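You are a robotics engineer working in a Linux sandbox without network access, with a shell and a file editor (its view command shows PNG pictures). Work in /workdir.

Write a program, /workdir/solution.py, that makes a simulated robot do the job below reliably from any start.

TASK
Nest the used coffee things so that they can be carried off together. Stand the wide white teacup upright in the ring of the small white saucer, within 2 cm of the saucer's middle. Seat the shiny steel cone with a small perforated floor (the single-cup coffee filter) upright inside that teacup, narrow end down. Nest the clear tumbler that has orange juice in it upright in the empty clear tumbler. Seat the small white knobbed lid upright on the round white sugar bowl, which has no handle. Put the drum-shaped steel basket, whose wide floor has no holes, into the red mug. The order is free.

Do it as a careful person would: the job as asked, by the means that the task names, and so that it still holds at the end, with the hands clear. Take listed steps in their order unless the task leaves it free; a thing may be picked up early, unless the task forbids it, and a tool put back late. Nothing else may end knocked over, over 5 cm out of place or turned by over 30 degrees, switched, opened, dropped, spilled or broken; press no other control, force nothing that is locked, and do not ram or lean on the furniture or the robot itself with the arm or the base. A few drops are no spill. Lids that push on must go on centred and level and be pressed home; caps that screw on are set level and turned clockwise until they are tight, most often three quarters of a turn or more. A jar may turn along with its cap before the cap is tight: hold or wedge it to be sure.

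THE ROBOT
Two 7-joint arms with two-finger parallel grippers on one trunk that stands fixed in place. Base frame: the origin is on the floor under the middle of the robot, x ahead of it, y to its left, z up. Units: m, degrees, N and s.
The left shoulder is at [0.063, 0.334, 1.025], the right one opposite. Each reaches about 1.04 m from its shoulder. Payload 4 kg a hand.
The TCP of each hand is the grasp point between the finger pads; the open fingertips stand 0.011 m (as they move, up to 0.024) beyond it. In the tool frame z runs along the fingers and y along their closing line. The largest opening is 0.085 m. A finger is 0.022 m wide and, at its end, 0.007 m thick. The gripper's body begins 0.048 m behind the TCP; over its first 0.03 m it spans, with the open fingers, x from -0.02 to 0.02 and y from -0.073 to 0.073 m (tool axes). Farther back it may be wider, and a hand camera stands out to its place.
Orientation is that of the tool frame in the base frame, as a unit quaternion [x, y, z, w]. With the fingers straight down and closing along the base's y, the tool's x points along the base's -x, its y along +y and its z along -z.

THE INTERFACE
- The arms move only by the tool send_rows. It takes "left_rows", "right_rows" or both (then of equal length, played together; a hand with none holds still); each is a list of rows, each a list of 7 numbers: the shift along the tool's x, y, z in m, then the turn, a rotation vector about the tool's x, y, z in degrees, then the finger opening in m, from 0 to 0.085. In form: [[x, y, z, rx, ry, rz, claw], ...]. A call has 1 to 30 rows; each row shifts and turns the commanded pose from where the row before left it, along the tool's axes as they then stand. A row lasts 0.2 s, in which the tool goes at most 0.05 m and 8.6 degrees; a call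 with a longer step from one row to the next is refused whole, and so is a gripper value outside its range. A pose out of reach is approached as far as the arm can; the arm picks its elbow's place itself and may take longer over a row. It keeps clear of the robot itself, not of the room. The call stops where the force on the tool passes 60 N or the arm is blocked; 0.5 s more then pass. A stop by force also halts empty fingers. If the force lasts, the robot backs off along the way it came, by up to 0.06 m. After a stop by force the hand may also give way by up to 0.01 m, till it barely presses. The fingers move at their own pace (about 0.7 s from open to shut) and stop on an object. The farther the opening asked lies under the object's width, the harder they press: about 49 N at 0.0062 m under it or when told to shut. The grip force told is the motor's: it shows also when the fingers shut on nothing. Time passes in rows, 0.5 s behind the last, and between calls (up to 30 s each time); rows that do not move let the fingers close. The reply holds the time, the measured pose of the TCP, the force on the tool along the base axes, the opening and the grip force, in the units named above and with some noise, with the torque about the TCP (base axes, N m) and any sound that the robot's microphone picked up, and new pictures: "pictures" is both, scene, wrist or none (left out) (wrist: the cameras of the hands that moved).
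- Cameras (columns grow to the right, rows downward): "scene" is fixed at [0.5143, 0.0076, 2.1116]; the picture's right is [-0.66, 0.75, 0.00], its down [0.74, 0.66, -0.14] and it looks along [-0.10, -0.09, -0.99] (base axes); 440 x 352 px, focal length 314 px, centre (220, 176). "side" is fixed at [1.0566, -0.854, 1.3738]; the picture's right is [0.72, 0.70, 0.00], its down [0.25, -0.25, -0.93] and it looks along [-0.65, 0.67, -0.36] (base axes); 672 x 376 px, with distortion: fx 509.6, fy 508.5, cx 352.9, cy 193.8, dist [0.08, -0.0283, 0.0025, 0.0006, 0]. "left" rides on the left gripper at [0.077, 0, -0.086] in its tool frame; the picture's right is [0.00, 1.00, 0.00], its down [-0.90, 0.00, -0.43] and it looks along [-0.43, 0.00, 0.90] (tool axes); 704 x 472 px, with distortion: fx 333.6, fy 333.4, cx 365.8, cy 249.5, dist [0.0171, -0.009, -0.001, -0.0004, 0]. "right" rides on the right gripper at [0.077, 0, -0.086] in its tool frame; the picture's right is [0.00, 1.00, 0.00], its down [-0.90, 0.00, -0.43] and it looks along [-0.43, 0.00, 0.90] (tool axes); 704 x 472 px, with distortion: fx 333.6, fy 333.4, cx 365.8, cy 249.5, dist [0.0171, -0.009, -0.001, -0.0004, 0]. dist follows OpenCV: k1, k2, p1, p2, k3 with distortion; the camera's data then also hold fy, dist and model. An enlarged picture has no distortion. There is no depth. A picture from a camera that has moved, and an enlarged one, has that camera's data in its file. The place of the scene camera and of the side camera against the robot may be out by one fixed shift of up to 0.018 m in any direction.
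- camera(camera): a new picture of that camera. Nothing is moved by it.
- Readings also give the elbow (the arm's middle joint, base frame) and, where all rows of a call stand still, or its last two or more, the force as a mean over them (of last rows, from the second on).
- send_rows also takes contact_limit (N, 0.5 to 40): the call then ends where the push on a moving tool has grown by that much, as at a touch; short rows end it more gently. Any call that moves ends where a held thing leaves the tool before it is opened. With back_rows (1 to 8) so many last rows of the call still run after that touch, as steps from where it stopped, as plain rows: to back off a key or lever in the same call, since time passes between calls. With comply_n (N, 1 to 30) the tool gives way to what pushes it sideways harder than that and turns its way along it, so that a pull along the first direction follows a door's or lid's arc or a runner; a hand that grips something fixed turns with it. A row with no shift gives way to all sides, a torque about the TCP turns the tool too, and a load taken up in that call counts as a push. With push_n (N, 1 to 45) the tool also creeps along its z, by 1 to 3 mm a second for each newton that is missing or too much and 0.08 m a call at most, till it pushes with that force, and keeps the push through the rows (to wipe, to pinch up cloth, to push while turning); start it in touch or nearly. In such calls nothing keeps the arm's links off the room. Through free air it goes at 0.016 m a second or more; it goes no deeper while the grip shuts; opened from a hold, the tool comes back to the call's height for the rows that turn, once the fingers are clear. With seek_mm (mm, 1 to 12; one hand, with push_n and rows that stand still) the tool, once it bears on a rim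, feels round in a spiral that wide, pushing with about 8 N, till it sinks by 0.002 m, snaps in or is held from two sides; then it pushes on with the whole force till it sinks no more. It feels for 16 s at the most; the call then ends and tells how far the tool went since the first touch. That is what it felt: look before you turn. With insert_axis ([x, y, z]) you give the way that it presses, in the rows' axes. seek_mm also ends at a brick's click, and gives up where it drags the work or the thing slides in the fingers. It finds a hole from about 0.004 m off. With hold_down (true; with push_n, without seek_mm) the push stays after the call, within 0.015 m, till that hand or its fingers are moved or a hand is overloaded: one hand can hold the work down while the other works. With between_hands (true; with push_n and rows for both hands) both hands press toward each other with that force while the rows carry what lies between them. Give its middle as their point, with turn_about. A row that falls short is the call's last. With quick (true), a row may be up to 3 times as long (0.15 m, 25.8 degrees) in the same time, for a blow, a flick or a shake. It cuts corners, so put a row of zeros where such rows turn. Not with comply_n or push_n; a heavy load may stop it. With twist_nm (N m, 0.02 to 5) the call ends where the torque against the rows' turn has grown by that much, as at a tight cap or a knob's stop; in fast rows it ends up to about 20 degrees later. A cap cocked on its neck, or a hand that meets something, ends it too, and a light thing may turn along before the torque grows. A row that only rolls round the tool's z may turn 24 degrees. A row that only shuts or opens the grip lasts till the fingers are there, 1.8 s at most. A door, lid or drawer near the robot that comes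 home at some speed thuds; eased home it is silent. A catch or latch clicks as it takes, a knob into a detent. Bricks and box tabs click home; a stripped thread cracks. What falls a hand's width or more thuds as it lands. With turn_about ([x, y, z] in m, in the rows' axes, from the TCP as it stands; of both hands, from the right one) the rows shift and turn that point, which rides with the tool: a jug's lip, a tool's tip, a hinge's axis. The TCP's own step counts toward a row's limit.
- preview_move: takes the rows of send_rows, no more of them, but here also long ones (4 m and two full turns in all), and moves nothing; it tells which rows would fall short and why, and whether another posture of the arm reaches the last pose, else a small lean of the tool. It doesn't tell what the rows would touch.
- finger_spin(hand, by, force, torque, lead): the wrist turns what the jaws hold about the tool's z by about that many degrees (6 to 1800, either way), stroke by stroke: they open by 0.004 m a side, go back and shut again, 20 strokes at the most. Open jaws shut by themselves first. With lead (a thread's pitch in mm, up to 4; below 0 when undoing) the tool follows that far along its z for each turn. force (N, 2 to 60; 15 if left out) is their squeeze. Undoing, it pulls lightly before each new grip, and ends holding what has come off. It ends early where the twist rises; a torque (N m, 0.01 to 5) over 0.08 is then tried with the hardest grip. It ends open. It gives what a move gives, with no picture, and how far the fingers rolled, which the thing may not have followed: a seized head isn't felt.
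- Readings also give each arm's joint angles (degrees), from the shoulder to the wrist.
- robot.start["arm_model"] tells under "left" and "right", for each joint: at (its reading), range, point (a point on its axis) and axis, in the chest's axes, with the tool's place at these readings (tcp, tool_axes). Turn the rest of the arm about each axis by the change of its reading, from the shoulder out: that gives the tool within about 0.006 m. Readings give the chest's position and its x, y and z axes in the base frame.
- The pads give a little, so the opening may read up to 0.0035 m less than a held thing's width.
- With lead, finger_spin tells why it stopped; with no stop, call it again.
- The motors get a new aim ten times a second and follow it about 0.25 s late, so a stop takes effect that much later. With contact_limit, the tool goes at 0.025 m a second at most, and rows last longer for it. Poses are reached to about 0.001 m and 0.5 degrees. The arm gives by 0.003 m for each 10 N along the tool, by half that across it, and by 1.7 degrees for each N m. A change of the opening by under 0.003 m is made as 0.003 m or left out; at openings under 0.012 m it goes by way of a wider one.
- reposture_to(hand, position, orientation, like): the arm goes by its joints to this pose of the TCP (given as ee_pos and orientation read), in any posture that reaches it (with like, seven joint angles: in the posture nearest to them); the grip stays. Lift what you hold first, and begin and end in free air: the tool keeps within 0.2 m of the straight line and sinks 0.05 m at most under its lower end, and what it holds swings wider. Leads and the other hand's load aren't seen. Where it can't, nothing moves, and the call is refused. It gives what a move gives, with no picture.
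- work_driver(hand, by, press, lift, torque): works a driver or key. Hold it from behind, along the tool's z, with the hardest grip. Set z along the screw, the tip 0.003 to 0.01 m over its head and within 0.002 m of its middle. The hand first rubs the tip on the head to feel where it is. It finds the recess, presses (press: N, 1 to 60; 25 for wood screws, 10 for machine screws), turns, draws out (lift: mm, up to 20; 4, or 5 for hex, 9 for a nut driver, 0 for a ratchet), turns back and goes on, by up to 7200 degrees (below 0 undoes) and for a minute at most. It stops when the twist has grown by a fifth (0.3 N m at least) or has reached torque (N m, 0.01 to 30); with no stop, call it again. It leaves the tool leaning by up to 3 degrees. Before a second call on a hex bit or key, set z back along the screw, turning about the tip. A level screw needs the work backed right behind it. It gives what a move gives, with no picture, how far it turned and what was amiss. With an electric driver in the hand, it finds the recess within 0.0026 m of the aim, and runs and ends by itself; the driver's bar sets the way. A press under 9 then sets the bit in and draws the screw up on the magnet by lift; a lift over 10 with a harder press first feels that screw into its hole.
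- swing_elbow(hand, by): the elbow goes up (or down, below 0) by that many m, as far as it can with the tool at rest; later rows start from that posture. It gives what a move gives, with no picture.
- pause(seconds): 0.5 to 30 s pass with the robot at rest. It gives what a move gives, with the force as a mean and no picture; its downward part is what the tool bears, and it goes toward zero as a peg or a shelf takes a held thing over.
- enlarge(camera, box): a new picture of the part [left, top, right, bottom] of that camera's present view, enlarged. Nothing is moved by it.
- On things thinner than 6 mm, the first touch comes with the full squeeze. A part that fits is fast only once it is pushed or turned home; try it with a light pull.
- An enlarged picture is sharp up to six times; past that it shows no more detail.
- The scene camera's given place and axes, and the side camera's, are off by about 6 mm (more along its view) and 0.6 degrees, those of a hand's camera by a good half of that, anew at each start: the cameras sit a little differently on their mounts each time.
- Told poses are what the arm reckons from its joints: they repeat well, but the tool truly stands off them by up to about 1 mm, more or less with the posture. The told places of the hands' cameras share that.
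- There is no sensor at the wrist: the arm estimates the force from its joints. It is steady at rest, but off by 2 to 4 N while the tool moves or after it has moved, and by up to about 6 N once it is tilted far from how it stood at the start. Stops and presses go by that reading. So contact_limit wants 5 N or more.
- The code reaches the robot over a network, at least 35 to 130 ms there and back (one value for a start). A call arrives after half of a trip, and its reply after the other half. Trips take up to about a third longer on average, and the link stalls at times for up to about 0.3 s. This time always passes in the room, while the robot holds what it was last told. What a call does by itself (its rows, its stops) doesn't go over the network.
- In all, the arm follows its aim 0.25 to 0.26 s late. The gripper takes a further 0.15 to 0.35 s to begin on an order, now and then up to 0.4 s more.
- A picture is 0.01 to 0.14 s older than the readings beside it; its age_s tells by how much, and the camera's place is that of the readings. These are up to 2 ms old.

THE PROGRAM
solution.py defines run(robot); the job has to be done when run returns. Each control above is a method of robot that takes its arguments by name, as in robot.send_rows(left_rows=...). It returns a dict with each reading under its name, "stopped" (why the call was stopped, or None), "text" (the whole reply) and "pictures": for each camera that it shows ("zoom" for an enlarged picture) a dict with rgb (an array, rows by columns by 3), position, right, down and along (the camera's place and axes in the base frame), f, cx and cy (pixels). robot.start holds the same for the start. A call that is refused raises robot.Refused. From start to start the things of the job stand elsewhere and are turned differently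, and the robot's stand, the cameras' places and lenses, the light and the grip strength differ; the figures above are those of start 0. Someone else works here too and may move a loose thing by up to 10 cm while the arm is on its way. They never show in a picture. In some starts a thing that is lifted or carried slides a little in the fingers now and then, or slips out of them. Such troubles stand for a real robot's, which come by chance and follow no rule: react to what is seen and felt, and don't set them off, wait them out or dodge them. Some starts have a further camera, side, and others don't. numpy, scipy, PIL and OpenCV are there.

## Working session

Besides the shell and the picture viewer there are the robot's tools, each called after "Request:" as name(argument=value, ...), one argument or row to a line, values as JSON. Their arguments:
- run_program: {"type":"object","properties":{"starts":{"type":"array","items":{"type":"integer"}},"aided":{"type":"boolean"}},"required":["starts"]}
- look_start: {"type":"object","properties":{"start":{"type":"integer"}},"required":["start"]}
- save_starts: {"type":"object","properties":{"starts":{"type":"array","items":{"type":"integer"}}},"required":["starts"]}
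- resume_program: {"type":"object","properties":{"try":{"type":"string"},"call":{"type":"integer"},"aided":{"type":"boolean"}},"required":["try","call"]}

Start 0 reads:
t: 0.0
left_ee_pos: [0.3311, 0.1786, 1.1963]
left_orientation: [0.0, 1.0, 0.001, 0.001]
left_contact_force: [0.0, 0.0, 0.0]
left_ft_torque: [0.0, 0.0, 0.0]
left_finger_gap: 0.0853
left_gripper_force: 0.0
left_joint angles: [33.7, 0.1, 4.7, 78.8, 0.1, 101.0, 150.9]
left_elbow: [0.0641, 0.3339, 1.4459]
right_ee_pos: [0.3489, -0.1413, 1.1958]
right_orientation: [0.001, 1.0, 0.0, 0.0]
right_contact_force: [0.0, 0.0, 0.0]
right_ft_torque: [0.0, 0.0, 0.0]
right_finger_gap: 0.0853
right_gripper_force: 0.0
right_joint angles: [32.7, 5.1, -0.3, 73.7, 0.0, 101.3, 146.9]
right_elbow: [0.0938, -0.3149, 1.4441]
chest position: [-0.0002, -0.0001, 1.0249]
chest axes: [[1.0, -0.0002, 0.0], [0.0002, 1.0, 0.0], [0.0, 0.0, 1.0]]
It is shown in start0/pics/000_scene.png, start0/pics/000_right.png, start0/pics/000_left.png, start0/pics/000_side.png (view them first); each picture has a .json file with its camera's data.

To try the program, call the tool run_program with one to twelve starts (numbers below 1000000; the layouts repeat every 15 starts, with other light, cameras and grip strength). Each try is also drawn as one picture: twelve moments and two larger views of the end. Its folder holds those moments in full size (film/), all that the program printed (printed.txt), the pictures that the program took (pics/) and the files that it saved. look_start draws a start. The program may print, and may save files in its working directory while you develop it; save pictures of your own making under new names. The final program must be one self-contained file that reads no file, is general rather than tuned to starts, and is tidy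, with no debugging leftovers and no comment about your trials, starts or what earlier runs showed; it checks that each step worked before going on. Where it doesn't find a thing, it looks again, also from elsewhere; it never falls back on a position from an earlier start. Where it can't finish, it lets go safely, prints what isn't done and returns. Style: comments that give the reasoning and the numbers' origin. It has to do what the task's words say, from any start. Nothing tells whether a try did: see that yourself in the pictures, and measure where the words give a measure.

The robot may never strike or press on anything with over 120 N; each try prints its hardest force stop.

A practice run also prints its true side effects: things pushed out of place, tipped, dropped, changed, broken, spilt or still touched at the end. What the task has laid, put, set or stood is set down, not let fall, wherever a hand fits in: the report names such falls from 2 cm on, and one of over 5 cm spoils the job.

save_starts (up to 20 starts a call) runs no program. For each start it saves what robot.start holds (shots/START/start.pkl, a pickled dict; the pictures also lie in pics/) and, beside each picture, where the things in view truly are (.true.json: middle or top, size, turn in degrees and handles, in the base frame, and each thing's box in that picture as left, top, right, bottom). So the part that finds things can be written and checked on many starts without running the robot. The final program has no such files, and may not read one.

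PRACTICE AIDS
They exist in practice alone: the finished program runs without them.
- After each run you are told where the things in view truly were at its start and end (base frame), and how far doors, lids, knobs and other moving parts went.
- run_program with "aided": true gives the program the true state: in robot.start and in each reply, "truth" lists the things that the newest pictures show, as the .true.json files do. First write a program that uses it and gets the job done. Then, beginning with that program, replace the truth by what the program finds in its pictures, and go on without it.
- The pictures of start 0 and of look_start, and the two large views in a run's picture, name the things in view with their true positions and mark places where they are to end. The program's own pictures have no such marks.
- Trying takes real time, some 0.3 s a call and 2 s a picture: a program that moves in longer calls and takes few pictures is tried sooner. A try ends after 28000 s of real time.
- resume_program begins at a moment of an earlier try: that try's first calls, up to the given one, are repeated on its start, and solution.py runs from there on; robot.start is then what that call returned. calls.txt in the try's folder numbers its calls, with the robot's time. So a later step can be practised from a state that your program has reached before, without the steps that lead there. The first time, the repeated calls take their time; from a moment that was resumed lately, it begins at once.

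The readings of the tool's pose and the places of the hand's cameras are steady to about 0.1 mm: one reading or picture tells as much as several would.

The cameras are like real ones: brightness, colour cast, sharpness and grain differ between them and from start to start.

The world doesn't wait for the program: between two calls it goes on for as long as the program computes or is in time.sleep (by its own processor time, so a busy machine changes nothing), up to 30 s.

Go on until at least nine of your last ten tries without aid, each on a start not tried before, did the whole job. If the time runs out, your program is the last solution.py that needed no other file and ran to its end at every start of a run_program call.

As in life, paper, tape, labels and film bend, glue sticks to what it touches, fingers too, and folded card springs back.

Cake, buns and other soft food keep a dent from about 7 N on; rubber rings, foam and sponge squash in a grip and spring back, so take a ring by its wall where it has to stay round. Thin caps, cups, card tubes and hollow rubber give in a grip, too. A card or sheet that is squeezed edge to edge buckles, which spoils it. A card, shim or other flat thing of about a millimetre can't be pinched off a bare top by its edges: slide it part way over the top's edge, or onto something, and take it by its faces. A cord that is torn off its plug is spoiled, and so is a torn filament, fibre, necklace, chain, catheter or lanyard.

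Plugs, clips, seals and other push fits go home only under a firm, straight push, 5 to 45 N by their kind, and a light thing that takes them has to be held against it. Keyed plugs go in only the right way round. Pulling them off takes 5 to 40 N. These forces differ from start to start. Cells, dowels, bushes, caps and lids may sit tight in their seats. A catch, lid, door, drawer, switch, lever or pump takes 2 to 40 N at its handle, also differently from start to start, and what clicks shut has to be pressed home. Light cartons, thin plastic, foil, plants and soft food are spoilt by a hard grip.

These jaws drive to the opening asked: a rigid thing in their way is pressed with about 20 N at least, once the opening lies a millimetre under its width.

```bash
cd /workdir; ls -laR . | head -50; nproc; free -g; python3 -c "import numpy, scipy, cv2, PIL, sys; print(sys.version, numpy.__version__, scipy.__version__, cv2.__version__, PIL.__version__)"; pip list 2>/dev/null
```

```text
.:
total 16
drwxr-xr-x  4 agent agent 4096 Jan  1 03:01 .
drwxr-xr-x 22 root  root  4096 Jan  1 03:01 ..
drwxr-xr-x  2 agent agent 4096 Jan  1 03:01 pics
drwxr-xr-x  3 agent agent 4096 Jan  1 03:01 start0

./pics:
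total 8
drwxr-xr-x 2 agent agent 4096 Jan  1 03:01 .
drwxr-xr-x 4 agent agent 4096 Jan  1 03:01 ..

./start0:
total 12
drwxr-xr-x 3 agent agent 4096 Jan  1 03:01 .
drwxr-xr-x 4 agent agent 4096 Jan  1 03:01 ..
drwxr-xr-x 2 agent agent 4096 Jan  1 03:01 pics

./start0/pics:
total 1576
drwxr-xr-x 2 agent agent   4096 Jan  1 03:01 .
drwxr-xr-x 3 agent agent   4096 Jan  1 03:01 ..
-rw-r--r-- 1 agent agent    270 Jan  1  1970 000_left.json
-rw-r--r-- 1 agent agent 438843 Jan  1  1970 000_left.png
-rw-r--r-- 1 agent agent    271 Jan  1  1970 000_right.json
-rw-r--r-- 1 agent agent 457663 Jan  1  1970 000_right.png
-rw-r--r-- 1 agent agent    197 Jan  1  1970 000_scene.json
-rw-r--r-- 1 agent agent 299126 Jan  1  1970 000_scene.png
-rw-r--r-- 1 agent agent    272 Jan  1  1970 000_side.json
-rw-r--r-- 1 agent agent 383063 Jan  1  1970 000_side.png
2
               total        used        free      shared  buff/cache   available
Mem:               3           0           3           0           0           3
Swap:              0           0           0
3.13.15 (main, Aug  5 2026, 12:25:43) [GCC 15.3.0] 2.3.5 1.16.1 4.12.0 12.3.0
```

View /workdir/start0/pics/000_scene.png

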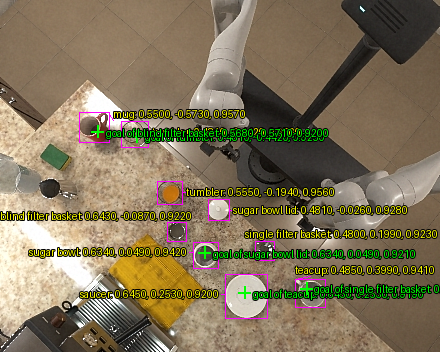

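View /workdir/start0/pics/000_right.png

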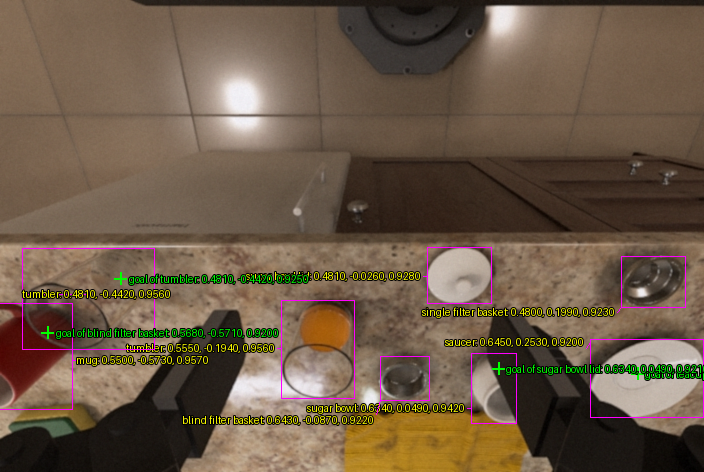

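View /workdir/start0/pics/000_left.png

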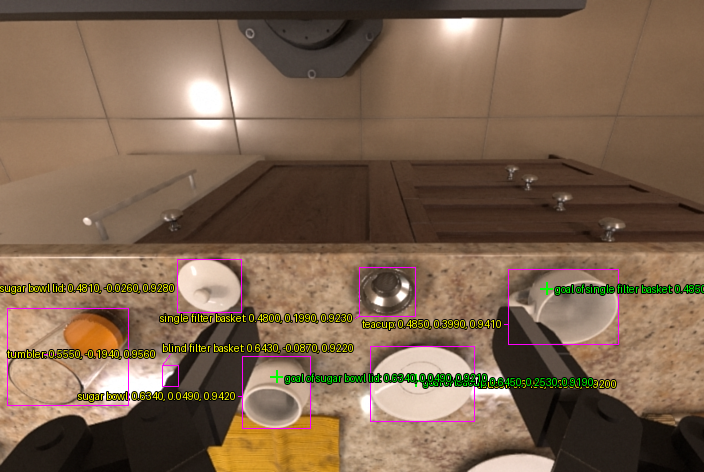

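View /workdir/start0/pics/000_side.png

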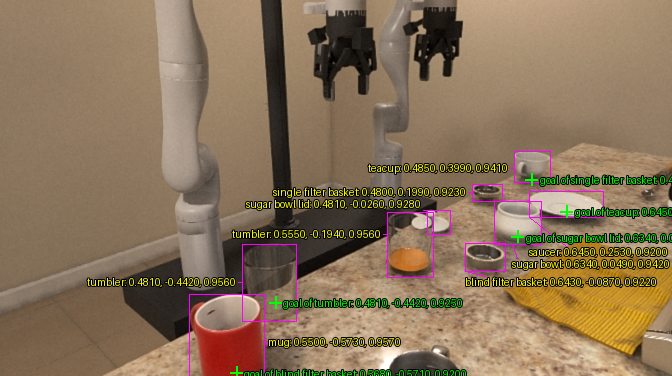

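Request:
save_starts(
  starts=[0,1,2,3,4,5,6,7,8,9,10,11,12,13,14],
)

```text
shots/0: start.pkl, pics/000_scene.true.json, pics/000_right.true.json, pics/000_left.true.json, pics/000_side.true.json
shots/1: start.pkl, pics/000_scene.true.json, pics/000_right.true.json, pics/000_left.true.json, pics/000_side.true.json
shots/2: start.pkl, pics/000_scene.true.json, pics/000_right.true.json, pics/000_left.true.json, pics/000_side.true.json
shots/3: start.pkl, pics/000_scene.true.json, pics/000_right.true.json, pics/000_left.true.json, pics/000_side.true.json
shots/4: start.pkl, pics/000_scene.true.json, pics/000_right.true.json, pics/000_left.true.json, pics/000_side.true.json
shots/5: start.pkl, pics/000_scene.true.json, pics/000_right.true.json, pics/000_left.true.json, pics/000_side.true.json
shots/6: start.pkl, pics/000_scene.true.json, pics/000_right.true.json, pics/000_left.true.json, pics/000_side.true.json
shots/7: start.pkl, pics/000_scene.true.json, pics/000_right.true.json, pics/000_left.true.json, pics/000_side.true.json
shots/8: start.pkl, pics/000_scene.true.json, pics/000_right.true.json, pics/000_left.true.json, pics/000_side.true.json
shots/9: start.pkl, pics/000_scene.true.json, pics/000_right.true.json, pics/000_left.true.json, pics/000_side.true.json
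shots/10: start.pkl, pics/000_scene.true.json, pics/000_right.true.json, pics/000_left.true.json, pics/000_side.true.json
shots/11: start.pkl, pics/000_scene.true.json, pics/000_right.true.json, pics/000_left.true.json, pics/000_side.true.json
shots/12: start.pkl, pics/000_scene.true.json, pics/000_right.true.json, pics/000_left.true.json, pics/000_side.true.json
shots/13: start.pkl, pics/000_scene.true.json, pics/000_right.true.json, pics/000_left.true.json, pics/000_side.true.json
shots/14: start.pkl, pics/000_scene.true.json, pics/000_right.true.json, pics/000_left.true.json, pics/000_side.true.json
```

```bash
cd /workdir; cat start0/pics/*.json; python3 -m pip list 2>/dev/null; which gcc g++ cc; python3 -c "help('modules')" 2>/dev/null | head -100
```

```text
{"position": [0.2538, 0.1781, 1.2821], "right": [-0.001, 1.0, 0.0019], "down": [0.902, 0.0002, 0.4318], "along": [0.4318, 0.0021, -0.902], "f": 333.6, "cx": 365.8, "cy": 249.5, "fy": 333.4, "dist": [0.0171, -0.009, -0.001, -0.0004, 0], "model": "radial", "age_s": 0.024}{"position": [0.272, -0.141, 1.2817], "right": [0.001, 1.0, 0.0006], "down": [0.9032, -0.0011, 0.4291], "along": [0.4291, 0.0001, -0.9032], "f": 333.6, "cx": 365.8, "cy": 249.5, "fy": 333.4, "dist": [0.0171, -0.009, -0.001, -0.0004, 0], "model": "radial", "age_s": 0.018}{"position": [0.5143, 0.0076, 2.1116], "right": [-0.662, 0.7495, 0.0], "down": [0.7423, 0.6556, -0.1382], "along": [-0.1036, -0.0915, -0.9904], "f": 313.5, "cx": 220.0, "cy": 176.0, "age_s": 0.038}{"position": [1.0566, -0.854, 1.3738], "right": [0.7155, 0.6986, 0.0], "down": [0.2485, -0.2545, -0.9346], "along": [-0.6529, 0.6687, -0.3557], "f": 509.6, "cx": 352.9, "cy": 193.8, "fy": 508.5, "dist": [0.08, -0.0283, 0.0025, 0.0006, 0], "model": "radial", "age_s": 0.03}
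Please wait a moment while I gather a list of all available modules...

OpenGL              _stat               fcntl               readline
PIL                 _statistics         filecmp             reprlib
__future__          _string             fileinput           resource
__hello__           _strptime           fnmatch             rlcompleter
__phello__          _struct             fractions           robot_link
_abc                _suggestions        fsspec              runpy
_aix_support        _symtable           ftplib              sched
_android_support    _sysconfig          functools           scipy
_apple_support      _sysconfigdata__linux_x86_64-linux-gnu gc                  secrets
_ast                _testbuffer         genericpath         select
_asyncio            _testcapi           getopt              selectors
_bisect             _testclinic         getpass             shelve
_blake2             _testclinic_limited gettext             shlex
_bz2                _testexternalinspection glfw                shutil
_codecs             _testimportmultiple glob                signal
_codecs_cn          _testinternalcapi   graphlib            site
_codecs_hk          _testlimitedcapi    grp                 smtplib
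_codecs_iso2022     _testmultiphase     gzip                socket
_codecs_jp          _testsinglephase    hashlib             socketserver
_codecs_kr          _thread             heapq               sqlite3
_codecs_tw          _threading_local    hmac                sre_compile
_collections        _tokenize           html                sre_constants
_collections_abc    _tracemalloc        http                sre_parse
_colorize           _typing             idlelib             ssl
_compat_pickle      _uuid               imaplib             stat
_compression        _warnings           importlib           statistics
_contextvars        _weakref            importlib_resources string
_csv                _weakrefset         inspect             stringprep
_ctypes             _xxtestfuzz         io                  struct
_ctypes_test        _zoneinfo           ipaddress           subprocess
_curses             abc                 itertools           symtable
_curses_panel       absl                json                sys
_datetime           antigravity         keyword             sysconfig
_dbm                argparse            linecache           syslog
_decimal            array               locale              tabnanny
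_elementtree        ast                 logging             tarfile
_functools          asyncio             lzma                tempfile
_gdbm               atexit              mailbox             termios
_hashlib            base64              marshal             test
_heapq              bdb                 math                textwrap
_imp                binascii            mimetypes           this
_interpchannels     bisect              mmap                threading
_interpqueues       builtins            modulefinder        time
_interpreters       bz2                 mujoco              timeit
_io                 cProfile            multiprocessing     tkinter
_ios_support        calendar            netrc               token
_json               cmath               ntpath              tokenize
_locale             cmd                 nturl2path          tomllib
_lsprof             code                numbers             trace
_lzma               codecs              numpy               traceback
_markupbase         codeop              opcode              tracemalloc
_md5                collections         operator            tty
_multibytecodec     colorsys            optparse            turtle
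_multiprocessing    compileall          os                  turtledemo
_opcode             concurrent          pathlib             types
_opcode_metadata    configparser        pdb                 typing
_operator           contextlib          pickle              typing_extensions
_osx_support        contextvars         pickletools         unicodedata
_pickle             copy                pkgutil             unittest
_posixshmem         copyreg             platform            urllib
_posixsubprocess    csv                 plistlib            uuid
_py_abc             ctypes              poplib              venv
_pydatetime         curses              posix               warnings
_pydecimal          cv2                 posixpath           wave
_pyio               dataclasses         pprint              weakref
_pylong             datetime            profile             webbrowser
_pyrepl             dbm                 pstats              wsgiref
_queue              decimal             pty                 xml
_random             difflib             pwd                 xmlrpc
_sha1               dis                 py_compile          xxlimited
_sha2               doctest             pyclbr              xxlimited_35
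_sha3               email               pydoc               xxsubtype
_signal             encodings           pydoc_data          zipapp
_sitebuiltins       ensurepip           pyexpat             zipfile
_socket             enum                queue               zipimport
_sqlite3            errno               quopri              zipp
_sre                etils               random              zlib
_ssl                faulthandler        re                  zoneinfo

Enter any module name to get more help.  Or, type "modules spam" to search
for modules whose name or summary contain the string "spam".
which: no gcc in (/usr/local/sbin:/usr/local/bin:/usr/sbin:/usr/bin:/sbin:/bin)
which: no g++ in (/usr/local/sbin:/usr/local/bin:/usr/sbin:/usr/bin:/sbin:/bin)
which: no cc in (/usr/local/sbin:/usr/local/bin:/usr/sbin:/usr/bin:/sbin:/bin)
```

```bash
cd /workdir; ls -la shots/0 shots/0/pics; cat shots/0/pics/000_scene.true.json; python3 -c "
import pickle
d=pickle.load(open('shots/0/start.pkl','rb'))
for k,v in d.items():
    if k=='pictures':
        for kk,vv in v.items(): print(kk,{a:(b if a!='rgb' else b.shape) for a,b in vv.items()})
    else: print(k,':',v)
"
```

```text
shots/0:
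total 3160
drwxr-xr-x  3 agent agent    4096 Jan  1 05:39 .
drwxr-xr-x 17 agent agent    4096 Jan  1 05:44 ..
drwxr-xr-x  2 agent agent    4096 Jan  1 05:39 pics
-rw-r--r--  1 agent agent 3221787 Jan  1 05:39 start.pkl

shots/0/pics:
total 1572
drwxr-xr-x 2 agent agent   4096 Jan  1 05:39 .
drwxr-xr-x 3 agent agent   4096 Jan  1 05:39 ..
-rw-r--r-- 1 agent agent    270 Jan  1  1970 000_left.json
-rw-r--r-- 1 agent agent 439174 Jan  1  1970 000_left.png
-rw-r--r-- 1 agent agent   1702 Jan  1  1970 000_left.true.json
-rw-r--r-- 1 agent agent    271 Jan  1  1970 000_right.json
-rw-r--r-- 1 agent agent 461443 Jan  1  1970 000_right.png
-rw-r--r-- 1 agent agent   1730 Jan  1  1970 000_right.true.json
-rw-r--r-- 1 agent agent    197 Jan  1  1970 000_scene.json
-rw-r--r-- 1 agent agent 285677 Jan  1  1970 000_scene.png
-rw-r--r-- 1 agent agent   1761 Jan  1  1970 000_scene.true.json
-rw-r--r-- 1 agent agent    272 Jan  1  1970 000_side.json
-rw-r--r-- 1 agent agent 375694 Jan  1  1970 000_side.png
-rw-r--r-- 1 agent agent   1762 Jan  1  1970 000_side.true.json
{"time_s": 0.0, "things": [{"name": "teacup", "centre": [0.485, 0.399, 0.941], "size": [0.112, 0.086, 0.062], "yaw": -90.0, "tilt": 0, "foot_top_z": [0.91, 0.972], "handles": [[0.485, 0.346, 0.95]], "box": [295, 279, 325, 307]}, {"name": "saucer", "centre": [0.645, 0.253, 0.92], "size": [0.15, 0.148, 0.02], "yaw": -50.0, "tilt": 0, "foot_top_z": [0.91, 0.93], "box": [225, 274, 267, 318]}, {"name": "single filter basket", "centre": [0.48, 0.199, 0.923], "size": [0.069, 0.069, 0.026], "yaw": -100.0, "tilt": 0, "foot_top_z": [0.91, 0.936], "box": [255, 241, 274, 260]}, {"name": "teacup", "top": [0.485, 0.411, 0.917], "size": [0.035, 0.035], "yaw": -90.0}, {"name": "sugar bowl lid", "centre": [0.481, -0.026, 0.928], "size": [0.078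, 0.078, 0.036], "yaw": 36.0, "tilt": 0, "foot_top_z": [0.91, 0.946], "handles": [[0.481, -0.026, 0.942]], "box": [208, 199, 229, 220]}, {"name": "sugar bowl", "centre": [0.634, 0.049, 0.942], "size": [0.089, 0.089, 0.065], "yaw": 65.0, "tilt": 0, "foot_top_z": [0.91, 0.975], "box": [193, 242, 218, 268]}, {"name": "tumbler", "centre": [0.555, -0.194, 0.956], "size": [0.08, 0.078, 0.092], "yaw": 64.0, "tilt": 0, "foot_top_z": [0.91, 1.002], "box": [157, 181, 182, 204]}, {"name": "tumbler", "centre": [0.481, -0.442, 0.956], "size": [0.08, 0.078, 0.092], "yaw": -146.0, "tilt": 0, "foot_top_z": [0.91, 1.002], "box": [121, 121, 148, 147]}, {"name": "blind filter basket", "centre": [0.643, -0.087, 0.922], "size": [0.069, 0.069, 0.023], "yaw": -84.0, "tilt": 0, "foot_top_z": [0.91, 0.933], "box": [167, 222, 186, 241]}, {"name": "mug", "centre": [0.55, -0.573, 0.957], "size": [0.116, 0.078, 0.095], "yaw": -174.0, "tilt": 0, "foot_top_z": [0.91, 1.005], "handles": [[0.497, -0.578, 0.965]], "box": [79, 112, 109, 142]}]}stopped : None
text : t: 0.0
left_ee_pos: [0.3311, 0.1786, 1.1963]
left_orientation: [0.0, 1.0, 0.001, 0.001]
left_contact_force: [0.0, 0.0, 0.0]
left_ft_torque: [0.0, 0.0, 0.0]
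left_finger_gap: 0.0853
left_gripper_force: 0.0
left_joint angles: [33.7, 0.1, 4.7, 78.8, 0.1, 101.0, 150.9]
left_elbow: [0.0641, 0.3339, 1.4459]
right_ee_pos: [0.3489, -0.1413, 1.1958]
right_orientation: [0.001, 1.0, 0.0, 0.0]
right_contact_force: [0.0, 0.0, 0.0]
right_ft_torque: [0.0, 0.0, 0.0]
right_finger_gap: 0.0853
right_gripper_force: 0.0
right_joint angles: [32.7, 5.1, -0.3, 73.7, 0.0, 101.3, 146.9]
right_elbow: [0.0938, -0.3149, 1.4441]
chest position: [-0.0002, -0.0001, 1.0249]
chest axes: [[1.0, -0.0002, 0.0], [0.0002, 1.0, 0.0], [0.0, 0.0, 1.0]]
t : 0.0
left_ee_pos : [0.3311, 0.1786, 1.1963]
left_orientation : [0.0, 1.0, 0.001, 0.001]
left_contact_force : [0.0, 0.0, 0.0]
left_ft_torque : [0.0, 0.0, 0.0]
left_finger_gap : 0.0853
left_gripper_force : 0.0
left_joint angles : [33.7, 0.1, 4.7, 78.8, 0.1, 101.0, 150.9]
left_elbow : [0.0641, 0.3339, 1.4459]
right_ee_pos : [0.3489, -0.1413, 1.1958]
right_orientation : [0.001, 1.0, 0.0, 0.0]
right_contact_force : [0.0, 0.0, 0.0]
right_ft_torque : [0.0, 0.0, 0.0]
right_finger_gap : 0.0853
right_gripper_force : 0.0
right_joint angles : [32.7, 5.1, -0.3, 73.7, 0.0, 101.3, 146.9]
right_elbow : [0.0938, -0.3149, 1.4441]
chest position : [-0.0002, -0.0001, 1.0249]
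chest axes : [[1.0, -0.0002, 0.0], [0.0002, 1.0, 0.0], [0.0, 0.0, 1.0]]
scene {'position': array([0.5143, 0.0076, 2.1116]), 'right': array([-0.662 ,  0.7495,  0.    ]), 'down': array([ 0.7423,  0.6556, -0.1382]), 'along': array([-0.1036, -0.0915, -0.9904]), 'f': 313.5, 'cx': 220.0, 'cy': 176.0, 'age_s': 0.038, 'rgb': (352, 440, 3)}
right {'position': array([ 0.272 , -0.141 ,  1.2817]), 'right': array([1.e-03, 1.e+00, 6.e-04]), 'down': array([ 0.9032, -0.0011,  0.4291]), 'along': array([ 4.291e-01,  1.000e-04, -9.032e-01]), 'f': 333.6, 'cx': 365.8, 'cy': 249.5, 'fy': 333.4, 'dist': array([ 0.0171, -0.009 , -0.001 , -0.0004,  0.    ]), 'model': 'radial', 'age_s': 0.018, 'rgb': (472, 704, 3)}
left {'position': array([0.2538, 0.1781, 1.2821]), 'right': array([-0.001 ,  1.    ,  0.0019]), 'down': array([9.020e-01, 2.000e-04, 4.318e-01]), 'along': array([ 0.4318,  0.0021, -0.902 ]), 'f': 333.6, 'cx': 365.8, 'cy': 249.5, 'fy': 333.4, 'dist': array([ 0.0171, -0.009 , -0.001 , -0.0004,  0.    ]), 'model': 'radial', 'age_s': 0.024, 'rgb': (472, 704, 3)}
side {'position': array([ 1.0566, -0.854 ,  1.3738]), 'right': array([0.7155, 0.6986, 0.    ]), 'down': array([ 0.2485, -0.2545, -0.9346]), 'along': array([-0.6529,  0.6687, -0.3557]), 'f': 509.6, 'cx': 352.9, 'cy': 193.8, 'fy': 508.5, 'dist': array([ 0.08  , -0.0283,  0.0025,  0.0006,  0.    ]), 'model': 'radial', 'age_s': 0.03, 'rgb': (376, 672, 3)}
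arm_model : {'left': {'at': [33.68, 0.11, 4.66, 78.84, 0.13, 100.99, 150.95], 'range': [[-175.0, 175.0], [-126.0, 126.0], [-175.0, 175.0], [2.0, 145.0], [-175.0, 175.0], [-117.0, 117.0], [-175.0, 175.0]], 'point': [[0.06, 0.33, -0.1284], [0.063, 0.3345, 0.0], [0.0669, 0.3396, 0.2104], [0.0641, 0.3337, 0.4208], [0.2399, 0.2289, 0.4607], [0.3307, 0.1783, 0.481], [0.331, 0.1784, 0.3136]], 'axis': [[0.0, 0.0, -1.0], [0.5546, 0.8321, 0.0], [0.0016, -0.0011, 1.0], [0.4852, 0.8744, 0.0002], [0.8582, -0.4762, 0.1917], [0.4848, 0.8746, 0.0024], [0.0021, 0.0016, -1.0]], 'slides': [False, False, False, False, False, False, False], 'tcp': [0.3313, 0.1786, 0.1715], 'tool_axes': [[-1.0, -0.0009, -0.0021], [-0.0009, 1.0, 0.0016], [0.0021, 0.0016, -1.0]]}, 'right': {'at': [32.66, 5.06, -0.32, 73.68, 0.0, 101.3, 146.94], 'range': [[-175.0, 175.0], [-126.0, 126.0], [-175.0, 175.0], [2.0, 145.0], [-175.0, 175.0], [-117.0, 117.0], [-175.0, 175.0]], 'point': [[0.06, -0.33, -0.1284], [0.0629, -0.3345, 0.0], [0.082, -0.3299, 0.2096], [0.0941, -0.3145, 0.4191], [0.2621, -0.1979, 0.4598], [0.3492, -0.1412, 0.4805], [0.349, -0.1411, 0.3131]], 'axis': [[0.0, 0.0, 1.0], [-0.5397, 0.8419, 0.0], [-0.0742, -0.0476, -0.9961], [-0.5443, 0.8389, 0.0005], [-0.8228, -0.5338, -0.1954], [-0.5443, 0.8389, 0.0005], [0.0008, -0.0002, 1.0]], 'slides': [False, False, False, False, False, False, False], 'tcp': [0.3488, -0.141, 0.171], 'tool_axes': [[-1.0, 0.0014, 0.0008], [0.0014, 1.0, 0.0002], [-0.0008, 0.0002, -1.0]]}}
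```

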